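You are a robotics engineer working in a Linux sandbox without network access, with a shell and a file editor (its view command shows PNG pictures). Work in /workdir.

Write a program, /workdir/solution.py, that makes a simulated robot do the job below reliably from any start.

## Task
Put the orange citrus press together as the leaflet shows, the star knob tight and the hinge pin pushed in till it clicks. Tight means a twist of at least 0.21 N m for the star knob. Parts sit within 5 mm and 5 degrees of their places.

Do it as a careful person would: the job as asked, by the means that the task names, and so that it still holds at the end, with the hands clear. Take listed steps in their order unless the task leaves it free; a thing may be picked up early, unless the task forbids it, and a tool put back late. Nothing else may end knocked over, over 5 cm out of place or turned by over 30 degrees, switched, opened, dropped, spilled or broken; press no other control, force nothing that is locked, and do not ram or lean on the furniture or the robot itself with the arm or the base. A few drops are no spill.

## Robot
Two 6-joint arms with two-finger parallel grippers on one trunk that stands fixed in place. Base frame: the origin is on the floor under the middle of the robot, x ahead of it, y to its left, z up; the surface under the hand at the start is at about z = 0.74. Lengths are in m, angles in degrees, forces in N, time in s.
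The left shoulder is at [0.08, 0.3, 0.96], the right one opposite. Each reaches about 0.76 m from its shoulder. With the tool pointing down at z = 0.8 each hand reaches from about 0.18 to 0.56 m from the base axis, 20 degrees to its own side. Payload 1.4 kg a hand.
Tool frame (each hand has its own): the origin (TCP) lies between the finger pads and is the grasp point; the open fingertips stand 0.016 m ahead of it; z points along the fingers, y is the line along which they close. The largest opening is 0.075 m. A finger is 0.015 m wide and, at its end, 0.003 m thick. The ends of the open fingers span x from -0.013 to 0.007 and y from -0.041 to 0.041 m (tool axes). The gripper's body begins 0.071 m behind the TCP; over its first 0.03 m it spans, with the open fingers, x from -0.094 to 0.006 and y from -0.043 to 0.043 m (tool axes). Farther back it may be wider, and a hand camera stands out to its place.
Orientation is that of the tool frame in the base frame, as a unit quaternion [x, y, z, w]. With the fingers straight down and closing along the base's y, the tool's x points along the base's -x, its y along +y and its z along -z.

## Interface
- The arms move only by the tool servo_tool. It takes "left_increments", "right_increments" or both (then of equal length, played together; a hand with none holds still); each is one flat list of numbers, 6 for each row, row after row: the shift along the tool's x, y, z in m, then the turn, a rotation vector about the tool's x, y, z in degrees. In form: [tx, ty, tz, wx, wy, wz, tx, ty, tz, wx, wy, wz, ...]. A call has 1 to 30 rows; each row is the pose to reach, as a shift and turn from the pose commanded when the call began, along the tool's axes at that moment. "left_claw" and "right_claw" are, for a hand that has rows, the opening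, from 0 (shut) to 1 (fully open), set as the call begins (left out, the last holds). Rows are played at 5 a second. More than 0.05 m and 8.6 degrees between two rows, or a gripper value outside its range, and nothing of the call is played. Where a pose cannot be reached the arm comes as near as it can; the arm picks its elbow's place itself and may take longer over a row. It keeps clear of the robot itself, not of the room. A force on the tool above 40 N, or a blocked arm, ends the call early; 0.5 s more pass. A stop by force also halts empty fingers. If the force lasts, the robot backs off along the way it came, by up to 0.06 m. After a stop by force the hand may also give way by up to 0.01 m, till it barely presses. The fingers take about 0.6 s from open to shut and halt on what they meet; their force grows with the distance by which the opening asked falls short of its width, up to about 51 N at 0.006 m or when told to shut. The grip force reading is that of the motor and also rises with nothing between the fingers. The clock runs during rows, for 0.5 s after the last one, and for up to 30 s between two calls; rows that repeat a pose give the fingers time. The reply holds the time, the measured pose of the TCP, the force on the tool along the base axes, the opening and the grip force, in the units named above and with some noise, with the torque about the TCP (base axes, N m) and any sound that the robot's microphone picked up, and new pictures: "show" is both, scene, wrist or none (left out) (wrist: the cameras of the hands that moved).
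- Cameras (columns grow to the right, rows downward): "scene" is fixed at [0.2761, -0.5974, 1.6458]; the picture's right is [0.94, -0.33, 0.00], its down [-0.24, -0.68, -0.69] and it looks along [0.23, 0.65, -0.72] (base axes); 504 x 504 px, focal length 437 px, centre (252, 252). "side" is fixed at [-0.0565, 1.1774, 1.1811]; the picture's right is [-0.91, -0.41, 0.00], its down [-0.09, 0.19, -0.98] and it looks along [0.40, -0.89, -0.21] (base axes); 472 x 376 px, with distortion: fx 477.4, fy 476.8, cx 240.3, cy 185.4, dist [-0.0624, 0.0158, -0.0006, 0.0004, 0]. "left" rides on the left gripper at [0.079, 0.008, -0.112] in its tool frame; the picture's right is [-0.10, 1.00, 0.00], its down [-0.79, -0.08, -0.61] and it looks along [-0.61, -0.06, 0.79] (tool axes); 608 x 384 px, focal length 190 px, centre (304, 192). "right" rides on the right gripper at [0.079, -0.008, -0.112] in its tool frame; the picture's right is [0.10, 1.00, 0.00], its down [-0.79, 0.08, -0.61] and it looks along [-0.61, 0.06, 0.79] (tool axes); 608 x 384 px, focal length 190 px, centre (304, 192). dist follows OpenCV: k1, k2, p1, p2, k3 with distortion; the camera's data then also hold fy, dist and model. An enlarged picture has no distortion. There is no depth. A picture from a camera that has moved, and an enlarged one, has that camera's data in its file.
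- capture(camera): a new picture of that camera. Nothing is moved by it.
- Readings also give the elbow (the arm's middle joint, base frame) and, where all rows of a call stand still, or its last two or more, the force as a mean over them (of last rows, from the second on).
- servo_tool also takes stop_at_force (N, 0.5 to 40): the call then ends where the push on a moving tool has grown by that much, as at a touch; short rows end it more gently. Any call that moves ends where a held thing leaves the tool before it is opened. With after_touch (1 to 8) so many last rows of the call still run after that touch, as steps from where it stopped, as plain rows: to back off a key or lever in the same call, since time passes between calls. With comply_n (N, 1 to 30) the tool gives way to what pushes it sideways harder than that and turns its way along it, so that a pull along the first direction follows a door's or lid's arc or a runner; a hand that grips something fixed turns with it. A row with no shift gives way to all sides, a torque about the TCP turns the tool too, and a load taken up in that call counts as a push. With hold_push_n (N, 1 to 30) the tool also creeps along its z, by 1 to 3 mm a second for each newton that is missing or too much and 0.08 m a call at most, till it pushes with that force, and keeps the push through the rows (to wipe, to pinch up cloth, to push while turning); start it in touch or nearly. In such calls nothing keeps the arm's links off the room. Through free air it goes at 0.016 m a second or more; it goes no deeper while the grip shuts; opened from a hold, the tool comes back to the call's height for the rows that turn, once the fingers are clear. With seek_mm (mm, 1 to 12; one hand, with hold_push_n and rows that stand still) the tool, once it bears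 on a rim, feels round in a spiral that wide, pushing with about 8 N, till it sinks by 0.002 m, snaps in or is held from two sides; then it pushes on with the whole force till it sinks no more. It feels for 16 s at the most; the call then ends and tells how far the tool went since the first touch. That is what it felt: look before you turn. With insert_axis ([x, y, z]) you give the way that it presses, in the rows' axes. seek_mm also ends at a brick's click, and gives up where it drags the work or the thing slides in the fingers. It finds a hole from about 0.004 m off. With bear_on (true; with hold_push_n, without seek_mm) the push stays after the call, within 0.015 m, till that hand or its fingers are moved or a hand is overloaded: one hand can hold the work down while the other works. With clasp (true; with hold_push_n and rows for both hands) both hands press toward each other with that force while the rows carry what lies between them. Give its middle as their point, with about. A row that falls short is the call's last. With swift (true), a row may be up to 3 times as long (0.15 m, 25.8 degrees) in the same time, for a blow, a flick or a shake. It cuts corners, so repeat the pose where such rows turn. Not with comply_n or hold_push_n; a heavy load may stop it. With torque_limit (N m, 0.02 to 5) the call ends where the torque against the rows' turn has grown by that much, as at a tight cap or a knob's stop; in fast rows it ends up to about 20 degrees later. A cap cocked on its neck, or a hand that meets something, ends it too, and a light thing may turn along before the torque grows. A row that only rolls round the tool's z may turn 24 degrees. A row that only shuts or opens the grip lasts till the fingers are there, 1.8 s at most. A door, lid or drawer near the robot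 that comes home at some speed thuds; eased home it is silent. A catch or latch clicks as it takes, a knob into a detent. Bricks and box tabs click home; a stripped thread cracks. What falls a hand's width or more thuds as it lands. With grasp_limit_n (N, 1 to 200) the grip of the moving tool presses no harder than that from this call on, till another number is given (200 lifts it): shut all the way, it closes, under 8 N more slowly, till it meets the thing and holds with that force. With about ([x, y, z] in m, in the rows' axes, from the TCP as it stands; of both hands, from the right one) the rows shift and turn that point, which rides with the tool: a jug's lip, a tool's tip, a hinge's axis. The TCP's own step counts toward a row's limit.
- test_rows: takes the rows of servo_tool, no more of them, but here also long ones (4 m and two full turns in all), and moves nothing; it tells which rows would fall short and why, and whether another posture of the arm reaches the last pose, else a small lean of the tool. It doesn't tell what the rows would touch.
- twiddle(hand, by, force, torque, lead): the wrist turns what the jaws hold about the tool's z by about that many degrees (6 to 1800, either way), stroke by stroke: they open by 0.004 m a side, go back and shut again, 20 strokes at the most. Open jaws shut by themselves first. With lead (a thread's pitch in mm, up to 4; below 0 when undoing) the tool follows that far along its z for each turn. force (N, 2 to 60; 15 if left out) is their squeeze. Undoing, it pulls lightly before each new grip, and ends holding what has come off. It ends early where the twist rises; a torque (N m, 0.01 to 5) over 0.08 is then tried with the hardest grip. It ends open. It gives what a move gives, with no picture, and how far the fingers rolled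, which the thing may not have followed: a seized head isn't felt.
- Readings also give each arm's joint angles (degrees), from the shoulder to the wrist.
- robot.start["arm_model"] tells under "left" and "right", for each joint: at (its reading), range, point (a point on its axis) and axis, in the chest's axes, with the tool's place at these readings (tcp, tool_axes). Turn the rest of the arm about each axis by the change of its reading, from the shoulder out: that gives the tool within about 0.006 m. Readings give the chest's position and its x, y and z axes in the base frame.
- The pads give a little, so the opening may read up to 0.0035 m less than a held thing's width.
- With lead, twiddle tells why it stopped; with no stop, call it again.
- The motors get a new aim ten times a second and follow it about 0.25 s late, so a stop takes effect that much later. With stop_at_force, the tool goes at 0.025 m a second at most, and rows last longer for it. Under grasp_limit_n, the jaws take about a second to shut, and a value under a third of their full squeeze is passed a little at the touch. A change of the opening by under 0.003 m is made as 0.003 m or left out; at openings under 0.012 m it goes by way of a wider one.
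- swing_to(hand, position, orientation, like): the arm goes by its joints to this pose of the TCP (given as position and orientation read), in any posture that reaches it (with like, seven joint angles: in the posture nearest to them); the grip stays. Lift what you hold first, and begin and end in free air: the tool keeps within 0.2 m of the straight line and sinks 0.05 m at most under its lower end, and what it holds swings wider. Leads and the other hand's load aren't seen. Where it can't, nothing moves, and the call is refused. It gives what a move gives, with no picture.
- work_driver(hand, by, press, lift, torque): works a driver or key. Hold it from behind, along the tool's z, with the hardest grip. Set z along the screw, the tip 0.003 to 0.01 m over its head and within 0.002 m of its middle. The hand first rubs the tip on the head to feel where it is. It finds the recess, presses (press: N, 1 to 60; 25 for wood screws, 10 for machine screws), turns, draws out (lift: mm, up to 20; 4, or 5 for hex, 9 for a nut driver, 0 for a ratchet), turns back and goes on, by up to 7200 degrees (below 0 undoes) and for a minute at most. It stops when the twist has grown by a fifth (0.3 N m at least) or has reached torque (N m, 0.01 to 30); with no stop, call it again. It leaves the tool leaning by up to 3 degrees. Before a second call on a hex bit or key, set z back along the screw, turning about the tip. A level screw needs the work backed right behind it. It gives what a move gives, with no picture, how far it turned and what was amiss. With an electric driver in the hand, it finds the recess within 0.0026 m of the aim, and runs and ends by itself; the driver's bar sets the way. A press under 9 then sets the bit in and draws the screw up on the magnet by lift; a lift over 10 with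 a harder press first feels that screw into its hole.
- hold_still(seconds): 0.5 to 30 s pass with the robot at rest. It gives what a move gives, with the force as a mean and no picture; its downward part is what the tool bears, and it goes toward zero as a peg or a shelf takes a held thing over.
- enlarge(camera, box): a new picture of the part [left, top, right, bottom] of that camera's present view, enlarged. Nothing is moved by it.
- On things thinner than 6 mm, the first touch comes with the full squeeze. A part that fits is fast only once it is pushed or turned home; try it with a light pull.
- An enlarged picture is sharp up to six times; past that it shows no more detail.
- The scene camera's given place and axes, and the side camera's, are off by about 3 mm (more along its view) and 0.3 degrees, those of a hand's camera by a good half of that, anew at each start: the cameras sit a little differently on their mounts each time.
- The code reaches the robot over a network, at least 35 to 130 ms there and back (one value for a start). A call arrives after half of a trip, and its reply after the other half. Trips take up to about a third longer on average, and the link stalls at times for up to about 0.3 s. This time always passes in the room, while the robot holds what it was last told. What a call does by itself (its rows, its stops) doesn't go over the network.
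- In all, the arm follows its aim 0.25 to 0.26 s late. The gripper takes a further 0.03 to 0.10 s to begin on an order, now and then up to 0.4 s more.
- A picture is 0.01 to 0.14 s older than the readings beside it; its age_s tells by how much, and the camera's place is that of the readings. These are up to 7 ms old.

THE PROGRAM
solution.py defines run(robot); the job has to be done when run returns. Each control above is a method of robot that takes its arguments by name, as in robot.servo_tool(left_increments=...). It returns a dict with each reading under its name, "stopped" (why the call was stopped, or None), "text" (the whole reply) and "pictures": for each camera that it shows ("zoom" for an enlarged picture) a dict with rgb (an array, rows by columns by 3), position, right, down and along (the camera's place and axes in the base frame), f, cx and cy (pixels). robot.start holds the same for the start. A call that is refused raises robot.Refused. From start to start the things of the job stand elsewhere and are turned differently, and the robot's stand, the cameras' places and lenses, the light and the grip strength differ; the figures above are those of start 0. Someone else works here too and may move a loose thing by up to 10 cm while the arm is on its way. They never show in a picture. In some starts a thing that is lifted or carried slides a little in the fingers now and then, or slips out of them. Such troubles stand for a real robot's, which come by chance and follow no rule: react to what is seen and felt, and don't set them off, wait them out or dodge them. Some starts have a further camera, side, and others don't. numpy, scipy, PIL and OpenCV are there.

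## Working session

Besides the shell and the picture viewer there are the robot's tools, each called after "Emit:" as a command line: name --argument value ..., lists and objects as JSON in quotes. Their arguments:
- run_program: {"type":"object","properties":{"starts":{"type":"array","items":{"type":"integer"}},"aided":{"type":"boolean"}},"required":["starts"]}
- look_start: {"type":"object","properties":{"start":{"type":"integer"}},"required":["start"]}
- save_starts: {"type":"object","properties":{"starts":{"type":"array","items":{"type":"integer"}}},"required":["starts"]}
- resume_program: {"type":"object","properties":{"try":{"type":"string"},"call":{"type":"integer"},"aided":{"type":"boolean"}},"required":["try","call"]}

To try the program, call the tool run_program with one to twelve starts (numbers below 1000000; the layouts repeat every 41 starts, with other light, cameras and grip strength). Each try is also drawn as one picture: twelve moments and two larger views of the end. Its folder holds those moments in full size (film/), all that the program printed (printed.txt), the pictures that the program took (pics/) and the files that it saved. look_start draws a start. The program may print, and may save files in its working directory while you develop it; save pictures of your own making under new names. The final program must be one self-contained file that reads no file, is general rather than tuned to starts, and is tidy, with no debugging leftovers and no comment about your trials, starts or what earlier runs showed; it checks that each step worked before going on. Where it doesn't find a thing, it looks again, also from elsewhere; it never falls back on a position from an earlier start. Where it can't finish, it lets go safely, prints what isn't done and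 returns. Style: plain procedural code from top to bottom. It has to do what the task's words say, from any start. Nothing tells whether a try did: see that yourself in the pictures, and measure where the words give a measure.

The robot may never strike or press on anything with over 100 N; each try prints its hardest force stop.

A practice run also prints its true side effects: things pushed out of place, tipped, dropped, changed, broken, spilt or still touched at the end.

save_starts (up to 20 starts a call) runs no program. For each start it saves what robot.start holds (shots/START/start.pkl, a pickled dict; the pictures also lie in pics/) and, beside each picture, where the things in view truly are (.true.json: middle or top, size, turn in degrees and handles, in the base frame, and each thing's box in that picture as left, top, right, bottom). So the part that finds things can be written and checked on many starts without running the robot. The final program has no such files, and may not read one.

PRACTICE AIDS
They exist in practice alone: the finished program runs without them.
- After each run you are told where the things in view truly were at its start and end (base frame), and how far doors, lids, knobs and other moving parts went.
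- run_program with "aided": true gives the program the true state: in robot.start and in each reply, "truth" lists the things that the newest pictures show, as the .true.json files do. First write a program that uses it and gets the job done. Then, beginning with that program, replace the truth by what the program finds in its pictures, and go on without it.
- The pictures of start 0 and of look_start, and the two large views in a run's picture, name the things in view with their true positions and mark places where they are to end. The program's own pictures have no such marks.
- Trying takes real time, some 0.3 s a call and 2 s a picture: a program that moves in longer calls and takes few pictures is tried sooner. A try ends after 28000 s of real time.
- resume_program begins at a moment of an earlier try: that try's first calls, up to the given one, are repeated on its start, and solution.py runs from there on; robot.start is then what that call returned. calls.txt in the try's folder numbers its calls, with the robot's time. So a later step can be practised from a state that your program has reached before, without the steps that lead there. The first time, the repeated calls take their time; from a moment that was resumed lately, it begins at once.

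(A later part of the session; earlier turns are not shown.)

```bash
cd /workdir; cat src/j_steps.py
```

```text
# ---------------------------------------------------------------- finding everything

SEARCH_ORDER = ('board', 'stand', 'ring', 'lever', 'head', 'funnel', 'cone', 'pin', 'knob')


def missing():
    return [name for name in SEARCH_ORDER if name not in world['value']]


def find_in_press(camera, name):
    """Looks whether a missing part that has been handled sits in the press, home or anywhere on its way in."""
    if name not in set(MATE) & {tried[0] for tried in world['tried']} or not known('stand') or not in_press(MATE[name]):
        return False
    outs = np.arange(LOOSE.get(name, 0) / 2, MOUTH[name], 0.012)
    guesses = moved([place_of(name)] * len(outs), outs[:, None] * way_out(name))
    view, fits = photograph(camera, carried(guesses, MESH[name]['shell']).reshape(-1, 3), 0.025), []
    for guess in guesses if view else ():
        believe_in_press(name, guess, spread(0.001, 1.5))
        fits.append(dict(best_fit(view, name, spread(0.005, (4, 7, 12))), guess=guess))
    forget(name)
    fits = [fit for fit in fits if convincing(fit) and fit['score'] > 0.45]
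    if fits:
        best = max(fits, key=lambda fit: fit['evidence'])
        believe_in_press(name, best['guess'], spread(0.001, 1.5))
        learn(name, best)
    return known(name)


def look_for_missing(camera, views, wary=False):
    plan = plan_view(views, AREA)
    for name in missing():
        least = 0.6 if wary and name in ('knob', 'pin') else 0.3
        if not find_in_press(camera, name) and not find(camera, plan, name, RESTS[name], least) and name in FALLEN:
            find(camera, plan, name, FALLEN[name], max(least, 0.45))


def look_below(hand):
    """Looks for the smaller missing parts round the point at which a hand's camera is aimed."""
    eye = where(hand + ' camera')
    sight = unit(where(hand)[:3, 3] - 0.06 * UP - eye[:3, 3])
    names = [name for name in missing() if name in MATE and not find_in_press(hand, name)]
    if names and sight[2] < -0.4:
        middle = (eye[:3, 3] + sight * (BOARD_TOP - eye[2, 3]) / sight[2])[:2]
        plan = plan_view([whole_view(hand)], np.array([middle - 0.12, middle + 0.12]))
        for name in names:
            find(hand, plan, name, RESTS[name] + FALLEN.get(name, []), 0.45)


def look_from_afar(wary):
    wide = photograph('scene', [(x, y, z) for x in AREA[:, 0] for y in AREA[:, 1] for z in (TABLE, 0.8)], 0)
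    if not known('board'):
        find('scene', plan_view([wide], AREA), 'board', RESTS['board'], 0.3)
    near = photograph('scene', corners('board'), 0.07) if known('board') else None
    look_for_missing('scene', [view for view in (wide, near) if view], wary)


def survey(wanted):
    """Finds what is not known: from the scene camera with the arms out of the way, then from the hands' cameras.

    The small black parts have their likenesses. After trouble, a faint one counts only if nothing else is found."""
    for hand in HANDS:
        park(hand)
    look_from_afar(world['troubles'] > 0)
    for hand, azimuth in (('left', -35), ('right', 35), ('left', 0), ('right', 0)):
        if set(missing()) & {'board', 'stand', wanted} and not held_by(hand):
            travel(hand, arm_pose(hand, np.array([azimuth, 5, 75, 75, 0, 0])))
            look_for_missing(hand, [whole_view(hand)])
            park(hand)
    if set(missing()) & {'board', 'stand', wanted}:
        world['empty'].clear()
        look_from_afar(False)
    for name in ('board', 'stand', wanted):
        if not known(name):
            raise Trouble('the ' + TITLE[name] + ' is nowhere to be seen')
    reach = max(corners(name)[:, 0].max() for name in ['board', 'stand'] + loose_parts()) + 0.03
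    world['far'] = max(reach, world['far'] if world['tried'] else 0)


# ---------------------------------------------------------------- taking and putting down

SLIDE = spread((0.003, 0.001, 0.003), (2, 7, 2))


def in_grip(seat, covariance):
    """A doubt of shifts along the tool's axes and turns about its TCP, as it bears on a part that is held at seat."""
    lever_arm = np.eye(6)
    lever_arm[:3, 3:] = np.cross(seat[:3, 3], np.eye(3))
    return in_axes_of(seat, lever_arm @ covariance @ lever_arm.T)


def lying(name, T):
    """How surely a part that was put down at T lies there."""
    if name == 'stand':
        return in_axes_of(T, spread((0.005, 0.005, 0.0004), (0.12, 0.12, 3)))
    return in_axes_of(T, spread((0.004, 0.004, 0.002), (3, 3, 6))) + spread(0, (0, 0, 20 * (name == 'knob')))


def lose(name):
    forget(name)
    raise Trouble('the ' + TITLE[name] + ' is not where it was')


def look_at(hand, name, slack):
    """Measures a part from where the hand is, or from farther out if the slab is in the way."""
    if gap(where(hand), lookout(hand, name, where(hand)))[0] > 0.01:
        glide(hand, lookout(hand, name, where(hand)))
    view = photograph(hand, corners(name), 0.015)
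    if not measure(view, name, slack):
        if in_sight(view, name) and best_fit(view, name)['colour'] < 0.1:
            world['empty'].append((name, middle_of(name, where(name))))
        lose(name)


def measure_held(view, name):
    """Measures how a part sits in the fingers. Tells whether it is there, or at least hidden from view."""
    slide = in_grip(world['value'][name], SLIDE)
    doubt(name, slide / 50)
    return measure(view, name, slide) or not in_sight(view, name) or measure(view, name, 6 * slide)


def check_held(hand, view, name):
    if opening(hand) < 0.0005 or not measure_held(view, name):
        raise Trouble('the ' + TITLE[name] + ' is not in the fingers as it was')


def find_in_hand(hand, name):
    """Measures a held part that may have swung round between the fingers."""
    seat, best = world['value'][name], None
    view = whole_view(hand)
    for angle in (0, -20, 20, -40, 40, -60, 60, -80, 80):
        guess = turn('y', angle) @ seat
        believe(name, guess, 2 * in_grip(guess, SLIDE), hand)
        found = dict(best_fit(view, name), guess=guess)
        if convincing(found) and (best is None or found['evidence'] > best['evidence'] + 2):
            best = found
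    guess = best['guess'] if best else seat
    believe(name, guess, 2 * in_grip(guess, SLIDE), hand)
    if best:
        learn(name, best)
    return bool(best)


def approach(hand, name, grasp):
    """Brings the open hand to where it waits before a grasp, looking at the part from close by on the way."""
    def waiting():
        tool = where(name) @ grasp['T']
        tools = np.array([tool, tool @ stand_off(name)])
        if gaps(hand, tools, open_for(grasp), obstacles(name)).min() < -0.0035 or room(hand, tools).min() < -1.5:
            raise Trouble('the ' + TITLE[name] + ' lies otherwise than it seemed')
        return tools[1]

    park(other(hand))
    if name == 'stand':
        travel(hand, overlook(hand, waiting()), open_for(grasp))
        look_at(hand, name, lying(name, where(name)))
    travel(hand, lookout(hand, name, waiting()), open_for(grasp))
    for _ in range(3):
        look_at(hand, name, lying(name, where(name)))
        if np.less(gap(where(hand), lookout(hand, name, waiting())), (0.004, 3)).all():
            break
        check_free(hand, glide(hand, lookout(hand, name, waiting())))
    if gap(where(hand), waiting())[0] > 0.006:
        check_free(hand, glide(hand, waiting()))


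def take(hand, name, grasp):
    """Shuts the fingers on a part."""
    world['tried'].append((name, hand, grasp['T']))
    approach(hand, name, grasp)
    tool = where(name) @ grasp['T']
    near = tool @ blend(np.eye(4), stand_off(name), 0.1)
    if not glide(hand, near, 0.35, stop_at_force=16) or gap(where(hand), near)[0] > 0.009:
        glide(hand, tool @ stand_off(name))
        lose(name)
    settle(hand, tool, 0.001, 3)
    # The jaws centre the part and square it up; along the fingers it stays as it was met.
    off = offset_of(grasp['T'], inv(where(name)) @ where(hand)) * (1, 0, 1, 0, 1, 0)
    if not max(grasp['width'] / 2 - 0.002, 0.0005) < grip(hand, 0) < grasp['width'] + 0.005:
        grip(hand, open_for(grasp))
        glide(hand, tool @ stand_off(name))
        lose(name)
    seat = inv(nudge(grasp['T'], off))
    believe(name, seat, in_grip(seat, spread((0.0012, 0.0008, 0.0012), (1, 2, 1.5))), hand)


def let_go(hand):
    relax(hand)
    grip(hand, min(opening(hand) + 0.012, 0.075))


def put_down(hand, name, spot, release=None):
    """Puts a part on the board at that spot. With release it is let go in that pose, from which it settles there."""
    release = spot if release is None else moved(release, (BOARD_TOP - apply(release, SURFACE[name])[:, 2].min()) * UP)
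    turned = inv(release) @ handiest(hand, name, release, LIFT * UP)
    spot, release = spot @ turned, release @ turned
    travel(hand, moved(release, LIFT * UP) @ inv(world['value'][name]))
    measure_held(photograph(hand, corners(name), 0.02), name)
    settle(hand, moved(release, 0.012 * UP) @ inv(world['value'][name]), 0.002, 2)
    glide(hand, release @ inv(world['value'][name]), 0.15, stop_at_force=12)
    let_go(hand)
    believe(name, spot, lying(name, spot))
    glide(hand, where(hand) @ stand_off(name))
    look_at(hand, name, lying(name, spot))


def put_aside(hand, name):
    """Puts a part down wherever the hand can, as it holds it."""
    spots = free_spots(name, STEADY[name], 400)
    costs = holding_costs(hand, name, spots) + [tilt_of(T) / 30 for T in spots]
    if not np.isfinite(costs).any():
        raise Trouble('there is no room to put the ' + TITLE[name] + ' down')
    put_down(hand, name, spots[costs.argmin()])


def give_up_holding(hand):
    """Lowers a part that sits in the fingers in an unknown way onto the board, and lets it go."""
    name = held_by(hand)
    spots = free_spots(name, [(0, 0)], 200)
    tools = np.array([pose(where(hand)[:3, :3], moved(spot, 0.1 * UP)[:3, 3]) for spot in spots]).reshape(-1, 4, 4)
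    if len(tools):
        travel(hand, tools[room(hand, tools).argmax()])
    glide(hand, moved(where(hand), (BOARD_TOP + 0.02 - where(hand)[2, 3]) * UP), 0.2, stop_at_force=8)
    let_go(hand)
    forget(name)
    rise(hand, 0.1)


def drag_to(spot, keenness=0.8):
    """Sends the hand that holds the stand to this spot, and beyond it by a share of what the arm gives way.

    The stand is heavier than the arm may carry, so the table goes on bearing a part of it. Gives how far off it is."""
    aim, reading = world['aim']['left'], world['reading']['left']
    goal = reading_for('left', spot @ inv(world['value']['stand']))
    goal[:3, :3] = from_rotvec(keenness * rotvec(aim[:3, :3] @ reading[:3, :3].T)) @ goal[:3, :3]
    goal[:2, 3] += keenness * (aim - reading)[:2, 3]
    if keenness:
        borne = -world['reply']['left_wrist_force'][2]
        goal[2, 3] = aim[2, 3] + np.clip((13.5 - borne) / 3000, -0.004, 0.004)
    rows = int(max(np.array(gap(aim, goal)) / (0.01, 5))) + 1
    servo('left', [blend(aim, goal, (k + 1) / rows) for k in range(rows)], onward=True)
    measure_held(photograph('left', corners('stand')), 'stand')
    return gap(upright(where('stand')) @ STAND_MIDDLE, spot @ STAND_MIDDLE)


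def move_stand():
    """Slides the stand to where the left arm can work straight above it."""
    grasp, path = choose_stand_carry()
    swept = cKDTree(carried(path, MESH['stand base']['shell']).reshape(-1, 3))
    for name in loose_parts():
        if swept.query(corners(name))[0].min() < 0.012 and not over_board(corners(name), 0.01).all():
            return carry(name, keep_clear=swept)
    take('left', 'stand', grasp)
    world['drags'] += 1
    by = np.unwrap([yaw_of(where('stand'))] + [yaw_of(T) for T in path], period=360)
    path = stand_path(where('stand'), by[-1] - by[0])
    for _ in range(4):
        if world['reply']['left_wrist_force'][2] > -12:
            drag_to(path[0])
    for k, spot in enumerate(path[1:], 2):
        within = (0.016, 9) if k < len(path) else (0.008, 5)
        if opening('left') < 0.012 or not any(np.less(drag_to(spot), within).all() for _ in range(5)):
            break
    for _ in range(2):
        drag_to(upright(where('stand')), 0)
    spot = upright(where('stand'))
    grip('left', open_for(grasp))
    believe('stand', spot, lying('stand', spot))
    glide('left', spot @ grasp['T'] @ stand_off('stand'))
    look_at('left', 'stand', 2 * lying('stand', spot))


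# ---------------------------------------------------------------- fitting

NEARBY = dict(ring=['stand'], funnel=['ring', 'stand'], cone=['ring', 'funnel'], head=['ring', 'stand'],
              knob=['head'], lever=['head'], pin=['head', 'knob'])


def off_place(name):
    """How far a part is from its place: out along its way in, to the side, and the angle."""
    T = place_of(name)
    out = (where(name) - T)[:3, 3] @ way_out(name)
    angle = min(gap(where(name), T @ turned)[1] for turned in SYMMETRY[name])
    if name in ('funnel', 'cone', 'knob', 'pin'):
        axis = 0 if name == 'pin' else 2
        angle = np.degrees(np.arccos(min(where(name)[:3, axis] @ T[:3, axis], 1)))
    return out, np.linalg.norm((where(name) - T)[:3, 3] - out * way_out(name)), angle


def in_fit(name):
    """Whether a part has gone through the mouth of its fit."""
    if not (known(name) and known(MATE[name]) and known('stand')):
        return False
    out, aside, angle = off_place(name)
    return -0.01 < out < MOUTH[name] - 0.004 and aside < 0.006 and angle < 12


def is_through():
    """Whether the pin is in the lever's eye, where it stays when it is let go."""
    return in_fit('pin') and off_place('pin')[0] < LOOSE['pin'] + 0.004


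def is_seated(name):
    """Whether a part sits in its place, or, if it is still to be fastened, on its way there."""
    if not in_press(name) or not known('stand'):
        return in_press(name)
    out, aside, angle = off_place(name)
    if name == 'knob':
        return out < LOOSE[name] + 0.007 and aside < 0.004 and angle < 8
    if name == 'pin':
        return is_through()
    # All but the lever are centred by their fits once they are down and level.
    return np.hypot(out, aside * (1 if name == 'lever' else 0.4)) < 0.0042 and angle < 4.5


def look_in_press(hand, name, slack):
    """Measures a part of the press together with its neighbours."""
    view = photograph(hand, corners(name), 0.025)
    for part in NEARBY[name]:
        measure(view, part)
    return measure(view, name, slack)


def look_at_fit(hand, name):
    """Measures a held part and the parts of the press that it is to meet, in one picture."""
    near = apply(place_of(name), MESH[name]['shell'])
    near = near[np.linalg.norm(near - place_of(name)[:3, 3], axis=1) < 0.1]
    view = photograph(hand, np.vstack([near, moved(place_of(name), 0)[None, :3, 3], corners(name)]), 0.025)
    check_held(hand, view, name)
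    if not any([measure(view, part) for part in NEARBY[name]]) and any(in_sight(view, part) for part in NEARBY[name]):
        doubt('stand', lying('stand', where('stand')))
        if not any([measure(view, part) for part in NEARBY[name]]) and not in_fit(name):
< truncated lines 334-472 >
...ss(hand, name, slack) and is_seated(name):
            return
    if not look_in_press(hand, name, spread(0.004, 6)):
        lose(name)


def put_in(hand, name):
    """Puts a held part into the press: the pin as far as it goes easily, the knob till it is tight."""
    if name == 'knob':
        start_thread(hand)
        return screw_down(hand)
    turned = inv(place_of(name)) @ handiest(hand, name, place_of(name), ENTRY[name] * way_out(name))
    bring(hand, name, turned)
    slide_in(hand, name, turned)
    leave(hand, name)


# ---------------------------------------------------------------- the star knob

KNOB_GRASP = shift(0, 0, 0.027) @ turn('y', 180) @ shift(0.003)


def round_stud(grasp, first, last, out=0.0, lead=0.0):
    """Tool poses that turn clockwise about the stud from one angle to another, sinking by lead a turn."""
    angles = np.linspace(first, last, int(abs(last - first) / 5) + 2)
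    poses = [shift(0, 0, out - lead * (a - first) / 360) @ turn('z', -a) for a in angles]
    return place_of('knob') @ np.array(poses) @ grasp


def longest_stroke(hand, grasp, out):
    """The angles between which the wrist can turn about the stud."""
    angles, tools = np.linspace(0, 360, 74), round_stud(grasp, 0, 360, out)
    order = np.argsort(arm_joints(hand, tools)[0][:, 5])
    runs = np.split(order, np.flatnonzero(room(hand, tools)[order] < 5))
    run = max(runs, key=len)[1:]
    if len(run) < 15:
        raise Trouble('the wrist has no room to turn the star knob')
    return angles[run[0]], angles[run[0]] + (angles[run[-1]] - angles[run[0]]) % 360


def holds_fast(hand):
    """Tries with a light pull whether the thread has caught what the hand holds."""
    relax(hand)
    before = where(hand)
    glide(hand, moved(before, 0.009 * UP), 0.06, stop_at_force=9)
    return (where(hand) - before)[2, 3] < 0.004


def start_thread(hand):
    """Sets the held knob on its stud and turns it on with a light push."""
    first, last = longest_stroke(hand, inv(world['value']['knob']), LOOSE['knob'])
    turned, pressed = turn('z', -first), LOOSE['knob'] - 0.003
    bring(hand, 'knob', turned)
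    for radius in (0.0015, 0.0025, 0.003, 0.002):
        sway_in(hand, 'knob', turned, pressed, radius, 1)
        look_at_fit(hand, 'knob')
        follow(hand, round_stud(inv(world['value']['knob']), first, last, pressed), onward=True, stop_at_force=20)
        look_at_fit(hand, 'knob')
        if holds_fast(hand):
            return
        follow(hand, round_stud(inv(world['value']['knob']), last, first, ENTRY['knob']), 2, swift=True)
        line_up(hand, 'knob', turned, MOUTH['knob'] + 0.003)
    raise Trouble('the star knob does not catch on its thread')


def stud_angle(hand, first):
    """How far the hand is turned about the stud, counted like the angles of a stroke that begins at first."""
    return first + wrap(-yaw_of(inv(place_of('knob')) @ where(hand) @ inv(KNOB_GRASP)) - first - 120) + 120


def tighten(hand, first, last):
    """Turns on in small steps with the hardest grip while the twist rises. Tells whether the knob is tight."""
    grip(hand, 0)
    twists = []
    for angle in np.arange(stud_angle(hand, first) + 3, last, 3)[:20]:
        reply = servo(hand, [reading_for(hand, round_stud(KNOB_GRASP, angle, angle)[0])] * 2, onward=True)
        twists.append(reply[hand + '_ft_torque'][2])
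        if len(twists) > 1 and min(twists[-2:]) > TIGHT:
            return opening(hand) > 0.025
        if len(twists) > 3 and max(twists[-3:]) < 0.13:
            break
    return False


def look_at_knob(hand):
    """Measures the knob, which has been turned on its stud. Gives how far up it is."""
    guess = PLACE['knob'] @ shift(0, 0, np.clip(off_place('knob')[0] - 0.0006, 0, LOOSE['knob']))
    believe('knob', guess, spread((0.0003, 0.0003, 0.002), (0.5, 0.5, 20)), 'stand')
    if not look_in_press(hand, 'knob', spread(0.003, (10, 10, 0))) or off_place('knob')[2] > 8:
        lose('knob')
    return off_place('knob')[0]


def screw_down(hand):
    """Turns the knob, which has caught on its thread, stroke by stroke until it is tight.

    Far from its seat the strokes are quick, and the grip is so light that it would slip before it did harm."""
    first, last = longest_stroke(hand, KNOB_GRASP, 0)
    believe_in_press('knob', where('knob'), spread(0.001, 1))
    for _ in range(int(3600 / (last - first))):
        relax(hand)
        grip(hand, 0.06)
        follow(hand, round_stud(KNOB_GRASP, stud_angle(hand, first), first), 3, swift=True)
        far = look_at_knob(hand) > 0.0015
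        settle(hand, round_stud(KNOB_GRASP, first, first)[0], 0.0012, 2)
        if grip(hand, 0, 12 if far else 200) < 0.025:
            continue
        stroke = round_stud(KNOB_GRASP, first, last, lead=0.00125)
        if not follow(hand, stroke, 2 if far else 1, onward=True, swift=far, torque_limit=0.2):
            if tighten(hand, first, last):
                relax(hand)
                grip(hand, 0.06)
                if look_at_knob(hand) < 0.002:
                    world['fast'].add('knob')
                    return glide(hand, where(hand) @ stand_off('knob'))
    raise Trouble('the star knob does not screw down')


def return_to_knob():
    """Brings the open hand back round a knob that is on its stud."""
    first, _ = longest_stroke('left', KNOB_GRASP, 0)
    park('right')
    tool = round_stud(KNOB_GRASP, first, first)[0]
    travel('left', tool @ stand_off('knob'), 0.06)
    look_at_knob('left')
    glide('left', round_stud(KNOB_GRASP, first, first)[0], stop_at_force=12)


# ---------------------------------------------------------------- the hinge pin and the lever

def across_fork(grasp, span, above):
    """Where the fingers, so far apart, meet the pin's head and the fork.

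    The far one ends so far above the pin's axis; the hand is tilted so that the near one reaches down to it."""
    far_end = shift(0.03, 0.0146, 0.0213 + above)
    level = shift(0, 0.0146 - span / 2) @ grasp['T'] @ shift(0, 0, -above)
    return where('head') @ far_end @ turn('x', 5) @ inv(far_end) @ level


def pin_span():
    """From the end of the pin's head to the far side of the fork."""
    return HOME_SPAN + off_place('pin')[0]


def squeeze(hand, grasp, above):
    """Shuts the fingers in steps, keeping the far one where it is, and opens them. Gives how far apart they stayed."""
    for width in (0.064, 0.055, 0):
        span = max(min(width, pin_span()), HOME_SPAN, opening(hand) - 0.01)
        servo(hand, [reading_for(hand, across_fork(grasp, span, above))] * 3, width, onward=True)
        if width and opening(hand) > width + 0.004:
            grip(hand, 0)
            break
    span = opening(hand)
    grip(hand, 0.075)
    went = pin_span() - np.clip(span + 0.001, HOME_SPAN, pin_span())
    believe_in_press('pin', moved(where('pin'), -went * way_out('pin')), spread(0.0015, 2))
    return span


def choose_squeeze(above):
    """The hand that can best reach across the fork, and how it does so."""
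    tree, ways = obstacles('pin'), []
    grasps = [g for turned in (0, 180) for g in pinch((30, 0, 21.3), 55, (0, 10, 20, 30), (16,), ('z', turned))]
    for hand in HANDS:
        for grasp in grasps:
            tools = np.array([across_fork(grasp, pin_span(), height) for height in (above, 0.04)])
            if gaps(hand, tools, 0.075, tree).min() > 0:
                ways.append((min(room(hand, tools).min(), 8) - 4 * grasp['cost'], hand, grasp))
    if not ways or max(way[0] for way in ways) < -3:
        raise Trouble('no hand can reach the hinge pin')
    return max(ways, key=lambda way: way[0])[1:]


def click_pin():
    """Squeezes the pin home between the fingers, so that the push does not tip the stand.

    The far finger has to stay just clear of the hole, where the pin's tip comes out."""
    above = 0.0055
    hand, grasp = choose_squeeze(above)
    park(other(hand))
    travel(hand, across_fork(grasp, pin_span(), 0.03), 0.075)
    for _ in range(4):
        for height in (above + 0.012, above + 0.009, above):
            if not look_in_press(hand, 'pin', spread((0.005, 0.001, 0.001), 2)):
                lose('pin')
            settle(hand, across_fork(grasp, pin_span(), height), 0.0006, 3)
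        world['heard'] = 0
        span = squeeze(hand, grasp, above)
        if world['heard']:
            world['fast'].add('pin')
            break
        above += 0.0015 * (0.054 < span < 0.06) - 0.0015 * (span < 0.045)
    glide(hand, across_fork(grasp, pin_span(), 0.05))
    look_in_press(hand, 'pin', spread((0.005, 0.001, 0.001), 2))
    if 'pin' not in world['fast']:
        raise Trouble('the hinge pin does not click')


def straighten_lever():
    """The lever has play in the fork, so the pin may push it askew. The jaws set it straight with a light grip."""
    grasps, tree = [grasp for grasp in grasps_of('lever') if grasp['fits']], obstacles('lever')
    costs = np.array([hold_costs(hand, 'lever', place_of('lever')[None], grasps, tree, least_gap=-0.002)[0][0]
                      for hand in HANDS])
    hand, grasp = HANDS[costs.argmin() // len(grasps)], grasps[costs.argmin() % len(grasps)]
    if np.isinf(costs.min()):
        raise Trouble('no hand can reach the lever')
    park(other(hand))
    travel(hand, place_of('lever') @ grasp['T'] @ stand_off('lever'), 0.04)
    for _ in range(4):
        believe_in_press('lever', place_of('lever'), spread(0.0005, (1.5, 1.5, 2.5)))
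        if not look_in_press(hand, 'lever', spread(0.001, 3)):
            raise Trouble('the lever is not to be seen in the fork')
        straight = blend(place_of('lever'), where('stand') @ PLACE['lever'], 0.5)
        _, halfway_aside, _ = apply(inv(straight) @ where('lever'), (0.09, 0, 0))
        if abs(halfway_aside) < 0.002:
            return world['fast'].add('lever')
        glide(hand, straight @ grasp['T'] @ shift(0, 0, -0.004), stop_at_force=12)
        settle(hand, straight @ grasp['T'], 0.0006)
        grip(hand, 0, 8)
        grip(hand, 0.04)
        glide(hand, straight @ grasp['T'] @ stand_off('lever'))
    raise Trouble('the lever does not stay straight')


# ---------------------------------------------------------------- carrying

def withdraw(hand):
    """Lifts what the hand holds clear: out of its fit if it is in it, else a little way up. Lets go if it sticks."""
    name, start = held_by(hand), where(hand)
    relax(hand)
    out, aside, _ = off_place(name) if known(MATE[name]) and known('stand') else (1, 1, 0)
    if aside < 0.015 and -0.01 < out < ENTRY[name]:
        glide(hand, moved(where(hand), (ENTRY[name] + 0.006 - out) * way_out(name)), 0.2)
    else:
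        rise(hand, LIFT)
    if gap(world['aim'][hand], world['reading'][hand])[0] > 0.01 and world['reply'][hand + '_wrist_force'][2] < -12:
        glide(hand, start, 0.2)
        let_go(hand)
        glide(hand, where(hand) @ stand_off(name))
        lose(name)


def carry(name, keep_clear=None):
    """Takes a part and fits it, or brings it to a spot from which it can be fitted, or clears the way for that."""
    way = choose_carry(name, keep_clear)
    hand, name = way['hand'], way['name']
    take(hand, name, way['grasp'])
    if name == 'ring' and in_fit(name):
        lower(hand, name, np.eye(4))
        return leave(hand, name)
    withdraw(hand)
    if way.get('rough'):
        give_up_holding(hand)
        return look_below(hand)
    check_held(hand, photograph(hand, corners(name), 0.02), name)
    if way['spot'] is not None:
        put_down(hand, name, way['spot'], way['release'] if name == 'knob' else None)
    elif can_fit(hand, name):
        put_in(hand, name)
    else:
        put_aside(hand, name)


def can_fit(hand, name):
    return np.isfinite(holding_costs(hand, name, place_of(name)[None], ENTRY[name] * way_out(name))[0])


# ---------------------------------------------------------------- the job

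def is_done(name):
    return name in world['fast'] or (name not in LOOSE and is_seated(name))


def recover():
    """After trouble: gets the hands clear, and finds out what they still hold and what lies under them."""
    for hand in HANDS:
        name = held_by(hand)
        if name and (opening(hand) < 0.0005 or name == 'stand'):
            forget(name)
        elif name and (is_through() if name == 'pin' else in_fit(name)):
            leave(hand, name)
        if held_by(hand):
            withdraw(hand)
            if not find_in_hand(hand, name):
                give_up_holding(hand)
        elif not is_parked(hand):
            grip(hand, max(opening(hand), 0.02) + 0.02 * (name == 'stand'))
            rise(hand, 0.05)
            look_below(hand)


def next_step():
    """Does the next thing to be done, leaving alone what lies under later parts. Tells whether there was one."""
    last = max(k for k, name in enumerate(PARTS) if in_press(name))
    left = PARTS[last + (last == 0 or is_done(PARTS[last])):]
    name = left[0] if left else 'stand'
    holder = next((hand for hand in HANDS if held_by(hand)), None)
    if 'lever' in world['fast']:
        return False
    if set(missing()) & {'board', 'stand', name}:
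        survey(name)
    elif not left:
        straighten_lever()
    elif holder and held_by(holder) == name and world['troubles'] % 2 and can_fit(holder, name):
        put_in(holder, name)
    elif holder:
        put_aside(holder, held_by(holder))
    elif name == 'ring' and not stand_is_handy() and world['drags'] < 8:
        move_stand()
    elif name == 'pin' and is_seated(name):
        click_pin()
    elif name == 'knob' and is_seated(name):
        return_to_knob()
        screw_down('left')
    else:
        carry(name)
    return True


def let_go_safely(hand):
    """Puts down what the hand still holds, and takes it out of the way."""
    for step in (lambda: put_aside(hand, held_by(hand)), lambda: give_up_holding(hand), lambda: let_go(hand)):
        try:
            if held_by(hand):
                step()
        except (Trouble, world['robot'].Refused):
            pass
    try:
        park(hand)
    except (Trouble, world['robot'].Refused):
        rise(hand, 0.08)


def run(robot):
    begin(robot)
    for hand in HANDS:
        rise(hand, 1.01 - where(hand)[2, 3])
    troubles = []
    for _ in range(60):
        try:
            if world['troubled']:
                world['troubled'] = False
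                recover()
            if len(troubles) > 15 or troubles[-5:] == 5 * (troubles[-1:] or ['']) or not next_step():
                break
        except (Trouble, robot.Refused) as trouble:
            troubles.append(str(trouble))
            world.update(troubled=True, troubles=len(troubles))
    for hand in HANDS:
        let_go_safely(hand)
    undone = [TITLE[name] for name in PARTS[1:] if not is_done(name)]
    if undone or 'lever' not in world['fast']:
        print('Not done: ' + ', '.join(undone or ['setting the lever straight']) + '.', *troubles[-1:])
```

```bash
cd /workdir; cat src/f_look.py src/i_move.py
```

```text
# ---------------------------------------------------------------- looking at things

def photograph(camera, points, margin=0.01):
    """An enlarged picture that takes in these points of the base frame, or None if they are out of view."""
    lens = world['lens'][camera]
    P = apply(inv(where(camera + ' camera')), points)
    P = P[P[:, 2] > 0.03]
    if not len(P):
        return None
    uv, pad = project(lens, P), margin * lens['f'] / P[:, 2:]
    low, high = np.maximum((uv - pad).min(0), 0), np.minimum((uv + pad).max(0), lens['size'])
    if (high - low < 4).any():
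        return None
    half = lens['size'] * np.clip(((high - low) / lens['size']).max(), 1 / 6, 1) / 2
    middle = np.clip((low + high) / 2, half, lens['size'] - half)
    box = [int(round(v)) for v in (*(middle - half), *(middle + half))]
    return enlarged(camera, box)


def enlarged(camera, box):
    view = as_view(world['robot'].enlarge(camera=camera, box=box)['pictures']['zoom'])
    view['frame'] = camera + ' camera'
    if camera in HANDS:
        note_reading(camera, view['camera'] @ inv(world['lens'][camera]['mount']))
    return view


def whole_view(camera):
    return enlarged(camera, [0, 0, *map(int, world['lens'][camera]['size'])])


def arm_links(hand, q):
    """Points along the arm's links, from the shoulder to the gripper's motor, for one or many postures."""
    az, a2, a3, pitch = np.radians([q[..., 0], q[..., 1], q[..., 1] + q[..., 2] - ELBOW_BEND, q[..., 1:4].sum(-1)])
    flat = np.stack([np.cos(az), np.sin(az), 0 * az], -1)
    points = [SHOULDER[hand] + SHOULDER_OUT * flat]
    for length, a, n in ((UPPER_ARM, a2, 4), (FOREARM, a3, 6), (WRIST_LINK, pitch, 2)):
        for _ in range(n):
            points.append(points[-1] + length / n * (np.sin(a)[..., None] * flat + np.cos(a)[..., None] * UP))
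    return np.stack(points, -2)


def arm_bodies(hand):
    """An arm as meshes with their poses, for what it hides."""
    links = arm_links(hand, world['joints'][hand])[[0, 4, 10, 12]]
    solids = []
    for a, b in zip(links, links[1:]):
        along = Rotation.align_vectors([b - a], [UP])[0].as_matrix()
        length = 1000 * np.linalg.norm(b - a)
        solids.append(lathe([(48, -30), (48, length + 30)], HIDING, place=pose(along, a), n=6))
    return [(gripper_mesh(opening(hand)), where(hand)), (mesh(*solids), np.eye(4))]


def in_front(view, name):
    """The bodies that may hide a part or lie behind it, with their poses in the camera's frame."""
    to_camera = inv(where(view['frame']))
    bodies = [(MESH[other], where(other)) for other in PARTS if other != name and known(other)] + [(SLAB, np.eye(4))]
    for hand in HANDS:
        bodies += arm_bodies(hand)[:1 if view['frame'].startswith(hand) else 2]
    own = project(view, apply(to_camera @ where(name), MESH[name]['V']))
    low, high = np.maximum(own.min(0) - 20, 0), np.minimum(own.max(0) + 20, view['size'])
    near = []
    for m, T in bodies:
        uv = project(view, apply(to_camera @ T, m['V']))
        if (uv.max(0) > low).all() and (uv.min(0) < high).all():
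            near.append((m, to_camera @ T))
    return near


def colour_match(view, m, T, others):
    """The share of a mesh's visible surface that has its colour in the picture."""
    shape = template(view, m, T, others, patches=60)
    if shape is None:
        return 0.0
    patch = shape['first'] >= 24
    u, v = np.clip(project(view, apply(T, shape['points'][patch])), 0, view['size'] - 1).astype(int).T
    if 'colours' not in view:
        view['colours'] = np.array(colour_maps(view['layers']))
    return view['colours'][shape['first'][patch] - 24, v, u].mean()


def best_fit(view, name, slack=0.0):
    """The best of several fits of a part that may have shifted by the covariance slack.

    Its score is the share of its edges that the picture bears out; its evidence also counts how much of it is
    seen and how far it is from where it was expected."""
    m, others = MESH[name], in_front(view, name)
    T0, H = relation(view['frame'], name)
    S = H @ world['P'] @ H.T + in_axes_of(T0, spread((0.00015, 0.00015, 0.003 * abs(T0[2, 3])), 0.15)) + slack
    size = np.sqrt(np.diag(S)[:3].max() + np.diag(S)[3:].max() * np.ptp(m['V']) ** 2 / 16)
    starts = [(T0, np.clip(2.5 * size, 0.002, 0.008))]
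    if size > 0.0012:
        starts += [(T, min(2 * size, 0.004)) for T in likely_starts(view, m, T0, S, others, 3 if size < 0.004 else 6)]
    fits = []
    for start, reach in starts:
        T, information, score, length = fit_edges(view, m, T0, S, others, reach, start, 250)
        d = offset_of(T0, T)
        fits.append(dict(T=T, H=H, S=S, offset=d, information=information, score=score, length=length,
                         surprise=0.5 * d @ np.linalg.solve(S, d), slack=slack))
    weight = min(np.median([f['length'] for f in fits]), 0.6) / 0.004
    for f in fits:
        f['evidence'] = min(weight, f['length'] / 0.003) * (f['score'] - 0.15) - f['surprise']
    best = max(fits, key=lambda f: f['evidence'])
    best['colour'] = colour_match(view, m, best['T'], others)
    return best


def convincing(fit):
    return fit['score'] > 0.3 and fit['evidence'] > 4 and fit['colour'] > max(0.3, 0.55 - 0.008 * fit['evidence'])


def learn(name, fit):
    doubt(name, fit['slack'])
    absorb(fit['H'], fit['S'], fit['offset'], fit['information'])


def measure(view, name, unless=None):
    """Fits a part to a picture and learns from it. With unless, the part may have shifted by that covariance."""
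    if view is None or not known(name):
        return False
    fit = best_fit(view, name)
    if unless is not None:
        loose = best_fit(view, name, unless)
        if convincing(loose) and (not convincing(fit) or loose['evidence'] > fit['evidence'] + 4):
            fit = loose
    if convincing(fit):
        learn(name, fit)
    return convincing(fit)


def in_sight(view, name):
    """Whether a picture should show so much of a part that it means something if the part is not found there."""
    samples = view and outline(view, MESH[name], inv(where(view['frame'])) @ where(name), in_front(view, name), 100)
    return bool(samples) and samples['length'] @ samples['weight'] > 0.065


def corners(name):
    return apply(where(name), MESH[name]['shell'])


# ---------------------------------------------------------------- moving

PARKED = {'left': np.array([125.0, -10, 110, 75, 0, 0]), 'right': np.array([-125.0, -10, 110, 75, 0, 0])}


def servo(hand, readings, width=None, onward=False, **options):
    """One call: the hand goes through these readings, counted from where it reads now.

    With onward they count from where it was last sent instead, so that a push or a load is not made up for."""
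    steps = inv(world['aim' if onward else 'reading'][hand]) @ np.array(readings)
    options[hand + '_increments'] = [float(v) for D in steps for v in (*D[:3, 3], *rotvec(D))]
    if width is not None:
        options[hand + '_claw'] = float(np.clip(width / 0.075, 0, 1))
    reply = note(world['robot'].servo_tool(**options))
    world['aim'][hand] = world['reading'][hand] if reply['stopped'] else readings[-1]
    world['heard'] += any(sound in reply.get('heard', '') for sound in ('click', 'snap'))
    return reply


def follow(hand, path, pace=1.0, width=None, onward=False, **options):
    """Goes through a list of true poses, easing in and out. At pace 1 a row is 35 mm or 7 degrees at most.

    Tells whether it got to the end without a stop."""
    path = [world['aim' if onward else 'reading'][hand]] + [reading_for(hand, T) for T in path]
    along = np.cumsum([0] + [max(np.array(gap(A, B)) / (0.035, 7)) / pace + 1e-9 for A, B in zip(path, path[1:])])
    count = int(np.ceil(along[-1] + min(2, along[-1])))
    marks = np.cumsum(np.minimum(1, np.minimum(np.arange(1, count + 1), np.arange(count, 0, -1)) / 2.5))
    marks = np.interp(marks / marks[-1] * along[-1], along, np.arange(len(path)))
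    rows = [blend(path[k], path[k + 1], s - k) for s in marks for k in [min(int(s), len(path) - 2)]]
    for k, some in enumerate(np.array_split(rows, int(max(len(rows) / 30.01, along[-1] * pace / 25)) + 1)):
        if servo(hand, some, width, onward or k > 0, **options)['stopped']:
            return False
    return True


def glide(hand, T, pace=0.4, width=None, **options):
    return follow(hand, [blend(where(hand), T, s) for s in (0.25, 0.5, 0.75, 1)], pace, width, **options)


def settle(hand, T, within=0.0008, times=4):
    """Corrects the hand's pose, since the soft joints come to rest a little off."""
    for _ in range(times):
        distance, angle = gap(where(hand), T)
        if distance < within and angle < 800 * within:
            break
        glide(hand, blend(where(hand), T, 1 if distance > 0.003 else 0.75), 0.3)


def relax(hand):
    """Sends the hand to where it is, so that it stops pushing."""
    follow(hand, [where(hand)], 0.2, onward=True)


def grip(hand, width, force=200):
    for _ in range(2):
        servo(hand, [world['aim'][hand]] * 3, width, onward=True, grasp_limit_n=force)
        if width == 0 or abs(opening(hand) - width) < 0.004:
            break
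    return opening(hand)


def load_of(hand):
    name = held_by(hand)
    return None if name is None else apply(world['value'][name], MESH[name]['shell'])


def find_path(hand, goal, width):
    """Tool poses to the goal, straight in the joints or by way of higher postures, that keep clear of everything."""
    tree, load = obstacles(), load_of(hand)
    start, end = arm_joints(hand, np.array([where(hand), goal]))[0]
    at_ends = gaps(hand, np.array([where(hand), goal]), width, tree, load, passing=True) - 0.002
    dice = np.random.default_rng(0)
    ways = [[start, end]]
    for size in np.repeat(np.geomspace(4, 45, 12), 30):
        vias = []
        for s in ([dice.uniform(0, 1)], [dice.uniform(0, 0.25), dice.uniform(0.75, 1)])[dice.integers(2)]:
            q = start + s * (end - start) + size * dice.normal(size=6) * (0.4, 0.3, 0.3, 0.5, 0.3, 0.3)
            q += size * dice.uniform(0, 1) * np.array([0, -1, 0, 1, 0, 0])
            vias.append(np.clip(q, JOINT_LOW + (4, 40, 20, 4, 4, 4), JOINT_HIGH - (4, 4, 25, 4, 4, 4)))
        ways.append([start, *vias, end])
    best, best_lack = None, np.inf
    for way in ways:
        q = np.vstack([np.linspace(a, b, int(np.abs((b - a) * (1, 1, 1, 0.6, 0.6, 0.5)).max() / 2) + 2)[1:]
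                       for a, b in zip(way, way[1:])])
        tools = np.array([arm_pose(hand, x) for x in q])
        went = np.cumsum(np.linalg.norm(np.diff(tools[:, :3, 3], axis=0, prepend=where(hand)[None, :3, 3]), axis=1))
        wanted = np.minimum(0.02, np.minimum(at_ends[0] + 0.15 * went, at_ends[1] + 0.15 * (went[-1] - went)))
        for some in (slice(None, None, 5), slice(None)):
            lack = (wanted[some] - gaps(hand, tools[some], width, tree, load, passing=True)).max()
            if lack >= best_lack:
                break
        else:
            best, best_lack = tools, lack
            if lack <= 0:
                break
    return best if best_lack < 0.008 else None


def check_free(hand, unstopped):
    """A move through free air has to end without a stop and near its aim."""
    if not unstopped or gap(world['aim'][hand], world['reading'][hand])[0] > 0.018:
        raise Trouble('the ' + hand + ' arm was stopped on its way')


def travel(hand, goal, width=None, short_by=0.0):
    """Brings the hand through free air to a pose, or on the way there as near to it as short_by."""
    path = find_path(hand, goal, max(opening(hand), width or 0))
    if path is None:
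        raise Trouble('there is no clear way for the ' + hand + ' arm')
    path = path[np.minimum.accumulate(np.linalg.norm((path - goal)[:, :3, 3], axis=1)) >= short_by]
    if len(path):
        check_free(hand, follow(hand, path, 0.8 if held_by(hand) else 1.0, width))


def rise(hand, by):
    """Goes up by that much, or as far as the arm reaches."""
    poses = moved([where(hand)] * 9, np.linspace(0, by, 9)[:, None] * UP)
    spare = room(hand, poses)
    glide(hand, poses[np.cumprod(spare > min(spare[0], 1.0) - 1).sum() - 1])


def is_parked(hand):
    return abs(world['joints'][hand][0] - PARKED[hand][0]) < 10


def park(hand):
    """Swings an idle arm out of the other's way and out of the scene camera's view."""
    if not is_parked(hand):
        travel(hand, arm_pose(hand, PARKED[hand]))


def other(hand):
    return HANDS[1 - HANDS.index(hand)]
```

```bash
cd /workdir; sed -n 330,476p src/j_steps.py; cat tp.py; cat src/y_debug.py
```

```text
    check_held(hand, view, name)
    if not any([measure(view, part) for part in NEARBY[name]]) and any(in_sight(view, part) for part in NEARBY[name]):
        doubt('stand', lying('stand', where('stand')))
        if not any([measure(view, part) for part in NEARBY[name]]) and not in_fit(name):
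            lose('stand')


def tool_for(name, turned, out):
    """The tool pose at which the held part is so far out from its place."""
    return moved(place_of(name) @ turned, out * way_out(name)) @ inv(world['value'][name])


def check_reach(hand, name, turned, out):
    if room(hand, tool_for(name, turned, out)) < -2:
        raise Trouble('the ' + TITLE[name] + ' has slid so far in the fingers that it cannot be fitted')


def line_up(hand, name, turned, out):
    for _ in range(4):
        look_at_fit(hand, name)
        check_reach(hand, name, turned, out)
        distance, angle = gap(where(hand), tool_for(name, turned, out))
        settle(hand, tool_for(name, turned, out))
        if distance < 0.002 and angle < 1:
            break


def sideways(name):
    """The two directions across a part's way in; the lever has room enough along the fork."""
    ahead = where('stand')[:3, 0]
    return np.array([np.cross(way_out(name), ahead), ahead * (0.3 if name == 'lever' else 0.9)])


def sway_in(hand, name, turned, end, radius, calls=2):
    """Goes in slowly, swaying to all sides, so that a part that lands on an edge finds its way before it bears hard."""
    rows = []
    for k in range(1, 30 * calls + 1):
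        s = k / (30 * calls)
        sway = radius * min(1, k / 7, 6 * (1 - s)) * np.array([np.sin(2 * np.pi * k / 7), np.cos(2 * np.pi * k / 9)])
        out = MOUTH[name] + 0.002 + s * (end - MOUTH[name] - 0.002)
        rows.append(reading_for(hand, moved(tool_for(name, turned, out), sway @ sideways(name))))
    for k, some in enumerate(np.split(np.array(rows), calls)):
        if servo(hand, some, onward=k > 0, stop_at_force=16)['stopped']:
            break


def feel_in(hand, name, turned, end):
    """Goes in by small steps, each from where the hand has got to, until a held part is so far out from its place.

    Where it gets no farther it feels round in a spiral. The soft joints' lag is made up for, within bounds."""
    stuck, ahead = 0, np.zeros(3)
    while stuck < 24 and off_place(name)[0] > end:
        out = off_place(name)[0]
        sway = 0.0005 * np.sqrt(stuck) * np.array([np.sin(stuck), np.cos(stuck)]) @ sideways(name)
        goal = moved(tool_for(name, turned, out - 0.0015), sway)
        if servo(hand, [reading_for(hand, moved(goal, ahead))], onward=True, stop_at_force=16)['stopped']:
            break
        ahead = np.clip(ahead + 0.7 * (goal - where(hand))[:3, 3], (-0.004, -0.004, -0.006), 0.004)
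        stuck += out - off_place(name)[0] < 0.0005


def bring(hand, name, turned):
    """Brings a held part, turned in that way, to the mouth of its fit. Shortly before, it is looked at once more."""
    travel(hand, tool_for(name, turned, ENTRY[name] + 0.006), short_by=0.07)
    check_held(hand, photograph(hand, corners(name), 0.02), name)
    check_reach(hand, name, turned, ENTRY[name])
    travel(hand, tool_for(name, turned, ENTRY[name] + 0.006))
    if ENTRY[name] - MOUTH[name] > 0.01:
        line_up(hand, name, turned, ENTRY[name])
    glide(hand, tool_for(name, turned, MOUTH[name] + 0.004), 0.2, stop_at_force=12)
    line_up(hand, name, turned, MOUTH[name] + 0.003)


def through_mouth(hand, name, turned, attempt):
    """Puts a held part a little way into its fit. Tells whether it went in."""
    if name == 'lever' or (name == 'pin' and attempt):
        sway_in(hand, name, turned, MOUTH[name] - 0.0075, (0.0018, 0.0025, 0.003)[attempt % 3])
    elif name == 'funnel' or attempt:
        feel_in(hand, name, turned, MOUTH[name] - 0.0065)
    else:
        glide(hand, tool_for(name, turned, MOUTH[name] - 0.009), 0.08, stop_at_force=14)
    look_at_fit(hand, name)
    return in_fit(name)


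def lower(hand, name, turned):
    """Pushes a held part on through its fit. Tells whether it got to its place.

    The ring arm wedges on the column if it tilts, so it goes down in stages and is levelled between them."""
    for _ in range(8 if name == 'ring' else 1):
        out, _, angle = off_place(name)
        if name == 'ring' and angle > 1.5:
            relax(hand)
            settle(hand, tool_for(name, turned, out), 0.0015, 2)
        stage = out - 0.014 if name == 'ring' and out > 0.055 else -0.001
        glide(hand, tool_for(name, turned, stage), 0.12, stop_at_force=14)
        look_at_fit(hand, name)
        if off_place(name)[0] < 0.004:
            return True
    return False


def push_through(hand, name, turned):
    """Pushes the held pin on through the lever's eye. Tells whether its tip got to the far ear.

    The push is brisk and short, since a lasting one of that force would tip the stand."""
    for beyond in (0.005, 0.007, 0.008):
        if off_place(name)[0] > 0.021:
            settle(hand, tool_for(name, turned, 0.03), 0.001, 2)
            look_at_fit(hand, name)
        home = moved(where(hand), -off_place(name)[0] * way_out(name))
        servo(hand, [reading_for(hand, moved(home, out * way_out(name))) for out in (-beyond, 0.013, 0.013, 0.013)])
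        relax(hand)
        doubt(hand, FLEX)
        look_at_fit(hand, name)
        if off_place(name)[0] < LOOSE[name] + 0.002:
            break
    return is_through()


def slide_in(hand, name, turned):
    """Brings a held part through the mouth of its fit into its place.

    The ring arm is never drawn back up the column, since it would jam there and lift the stand."""
    push_on = push_through if name == 'pin' else lower
    for attempt in range(5):
        if through_mouth(hand, name, turned, attempt) and (push_on(hand, name, turned) or name == 'ring'):
            return
        relax(hand)
        glide(hand, moved(where(hand), (MOUTH[name] + 0.004 - off_place(name)[0]) * way_out(name)), 0.2)
        line_up(hand, name, turned, MOUTH[name] + 0.003)
    raise Trouble('the ' + TITLE[name] + ' does not go in')


def leave(hand, name):
    """Lets go of a part in the press and looks at how it sits."""
    let_go(hand)
    turned = min(SYMMETRY[name], key=lambda turned: gap(place_of(name) @ turned, where(name))[1])
    out = off_place(name)[0] * (name in LOOSE or off_place(name)[0] > 0.005)
    believe_in_press(name, moved(place_of(name) @ turned, out * way_out(name)), spread(0.001, 1.5))
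    glide(hand, where(hand) @ stand_off(name))
    for slack in (spread(0.004, 6), spread(0.01, 20)):
        if look_in_press(hand, name, slack) and is_seated(name):
            return
    if not look_in_press(hand, name, spread(0.004, 6)):
        lose(name)

from dev import *
import dev
load('e_world','f_look','g_search','h_plan','i_move'); from dev import *
def state(run,call):
    f=open(f'runs/{run}/steps.pkl','rb')
    while True:
        c,s=pickle.load(f)
        if c>=call: world.clear(); world.update(s); return c
def lean(g): return int(round(np.degrees(np.arccos(-g['T'][2,2]))))


# ================================================================ debug only
import time, pickle, traceback, copy, os
np.set_printoptions(precision=1, suppress=True, linewidth=220)
LOGF = open('log.txt', 'w', buffering=1)
DBG = dict(n=0, calls=0, truth={}, last=None)
TN = dict(ring='ring arm', head='fork head', lever='press lever', pin='hinge pin', knob='star knob', cone='reamer cone', funnel='juice funnel', stand='citrus press stand', board='parts board')
def log(*a): print(*a, file=LOGF)
def _centre(n):
    V = MESH[n]['V']; lo = V.min(0)
    if n in ('stand', 'cone'): lo[2] = 0
    return (V.max(0) + lo) / 2
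def _err(n):
    t = DBG['truth'].get(TN.get(n))
    if t is None or not known(n): return ''
    return 'err %s' % (1000 * (apply(where(n), _centre(n)) - t['centre']))
def _state(): return copy.deepcopy({k: v for k, v in world.items() if k not in ('robot', 'reply')} | dict(reply={k: v for k, v in world['reply'].items() if k not in ('pictures', 'truth')}))
class _Spy:
    def __init__(s, robot):
        s.robot, s.start, s.Refused = robot, robot.start, robot.Refused
        s.got(robot.start)
    def got(s, reply):
        tr = reply.get('truth'); DBG['t'] = reply.get('time_s', DBG.get('t', 0))
        if DBG['t'] > 1500: raise SystemError('time')
        if tr: DBG['truth'].update({t['name']: t for t in tr})
        for k in reply:
            if k not in DBG.setdefault('keys', set(reply)) and k not in ('pictures', 'truth') and not any(w in k for w in ('joints allow', 'mean force', 'times; it has', 'enlarged', 'fingers rolled', 'strokes', 'stops so far', 'stopped in row')): log('   EXTRA', k, reply[k])
        return reply
    def __getattr__(s, name):
        def call(**k):
            DBG['calls'] += 1
            return s.got(getattr(s.robot, name)(**k))
        return call
_begin = begin
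def begin(robot): _begin(_Spy(robot))
_servo = servo
def servo(hand, readings, width=None, onward=False, **options):
    r = _servo(hand, readings, width, onward, **options)
    D = world['reading'][hand]; B = readings[-1]
    log('  #%d s %s n%d %s%s%s off %s %.1f F%s tq%.2f w%.1f %s' % (DBG['calls'], hand[0], len(readings), 'on ' * onward, '' if width is None else 'w=%.0f ' % (1000 * width), ' '.join(map(str, options.values())),
        1000 * (D - B)[:3, 3], gap(D, B)[1], np.round(r[hand + '_wrist_force']).astype(int), r[hand + '_ft_torque'][2], 1000 * opening(hand), r['stopped'] or ''))
    return r
_enlarged = enlarged
def enlarged(camera, box):
    v = _enlarged(camera, box); v['id'] = DBG['calls']
    cv2.imwrite('v%03d.jpg' % v['id'], v['rgb'][..., ::-1], [1, 97])
    return v
_best_fit = best_fit
def best_fit(view, name, slack=0.0):
    t = time.process_time(); DBG['n'] += 1
    with open('fits.pkl', 'ab') as f: pickle.dump((DBG['n'], {k: view[k] for k in ('f', 'centre', 'size', 'camera', 'frame', 'id')}, name, slack, _state()), f)
    fit = _best_fit(view, name, slack); fit['n'] = DBG['n']; fit['T_'] = fit['T']
    log('  m%d #%d %s %s%s %s sc%.2f ev%.0f su%.0f co%.2f len%.0f d%s%s %.1fs' % (DBG['n'], view['id'], view['frame'][0], name, '~' * int(np.ndim(slack) > 0), 'ok' if convincing(fit) else 'NO', fit['score'], fit['evidence'], fit['surprise'], fit['colour'], 1000 * fit['length'], 1000 * fit['offset'][:3], np.degrees(fit['offset'][3:]), time.process_time() - t))
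    return fit
_learn = learn
def learn(name, fit):
    _learn(name, fit)
    log('    learn m%d %s %s' % (fit['n'], _err(name), 'off %.1f %.1f %.1f' % tuple(np.array(off_place(name)) * (1000, 1000, 1)) if name in MATE and known(MATE[name]) and known('stand') and np.linalg.norm((where(name) - place_of(name))[:3, 3]) < 0.13 else ''))
def _traced(name):
    f = globals()[name]
    def g(*a, **k):
        short = [x if isinstance(x, str) else ('lean%.0f w%.0f' % (np.degrees(np.arccos(-x['T'][2, 2])), 1000 * x['width']) if isinstance(x, dict) and 'T' in x else '%.4g' % x if isinstance(x, float) else '.') for x in a]
        log('%s(%s) #%d' % (name, ' '.join(short), DBG['calls'])); t = time.process_time()
        if name == 'next_step':
            with open('steps.pkl', 'ab') as h: pickle.dump((DBG['calls'], _state()), h)
        r = f(*a, **k)
        if name.startswith(('choose', 'find')) and time.process_time() - t > 3: log('   cpu %.1fs' % (time.process_time() - t))
        return r
    globals()[name] = g
for _n in 'look_below straighten_lever feel_in sway_in lower push_through tighten start_thread next_step take put_down put_aside move_stand line_up bring slide_in leave find survey screw_down click_pin recover find_in_hand give_up_holding'.split():
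    if _n in globals(): _traced(_n)
def _after(name, say):
    f = globals()[name]
    def g(*a, **k):
        r = f(*a, **k); log(*say(r, *a)); return r
    globals()[name] = g
_after('drag_to', lambda r, spot, *a: ('     drag', 1000 * (inv(spot @ STAND_MIDDLE) @ where('stand') @ STAND_MIDDLE)[:3, 3], rotvec(inv(spot) @ where('stand'))))
_after('holds_fast', lambda r, *a: ('   caught', r))
_after('squeeze', lambda r, hand, grasp, above: ('   squeeze', above, r, world['heard']))
def _trouble_init(s, text): Exception.__init__(s, text); log('TROUBLE', text)
Trouble.__init__ = _trouble_init
_run = run
def run(robot):
    t = time.time()
    try: _run(robot)
    except SystemError as e: log('STOP', e)
    except Exception:
        log(traceback.format_exc()); print(traceback.format_exc()[-200:])
    log('END calls', DBG['calls'], 'sim %.0fs' % DBG['t'], 'fast', sorted(world['fast']), 'real %.0fs cpu %.0fs' % (time.time() - t, time.process_time()), 'fitted', [n for n in PARTS if world['on'].get(n) == 'stand'])
```

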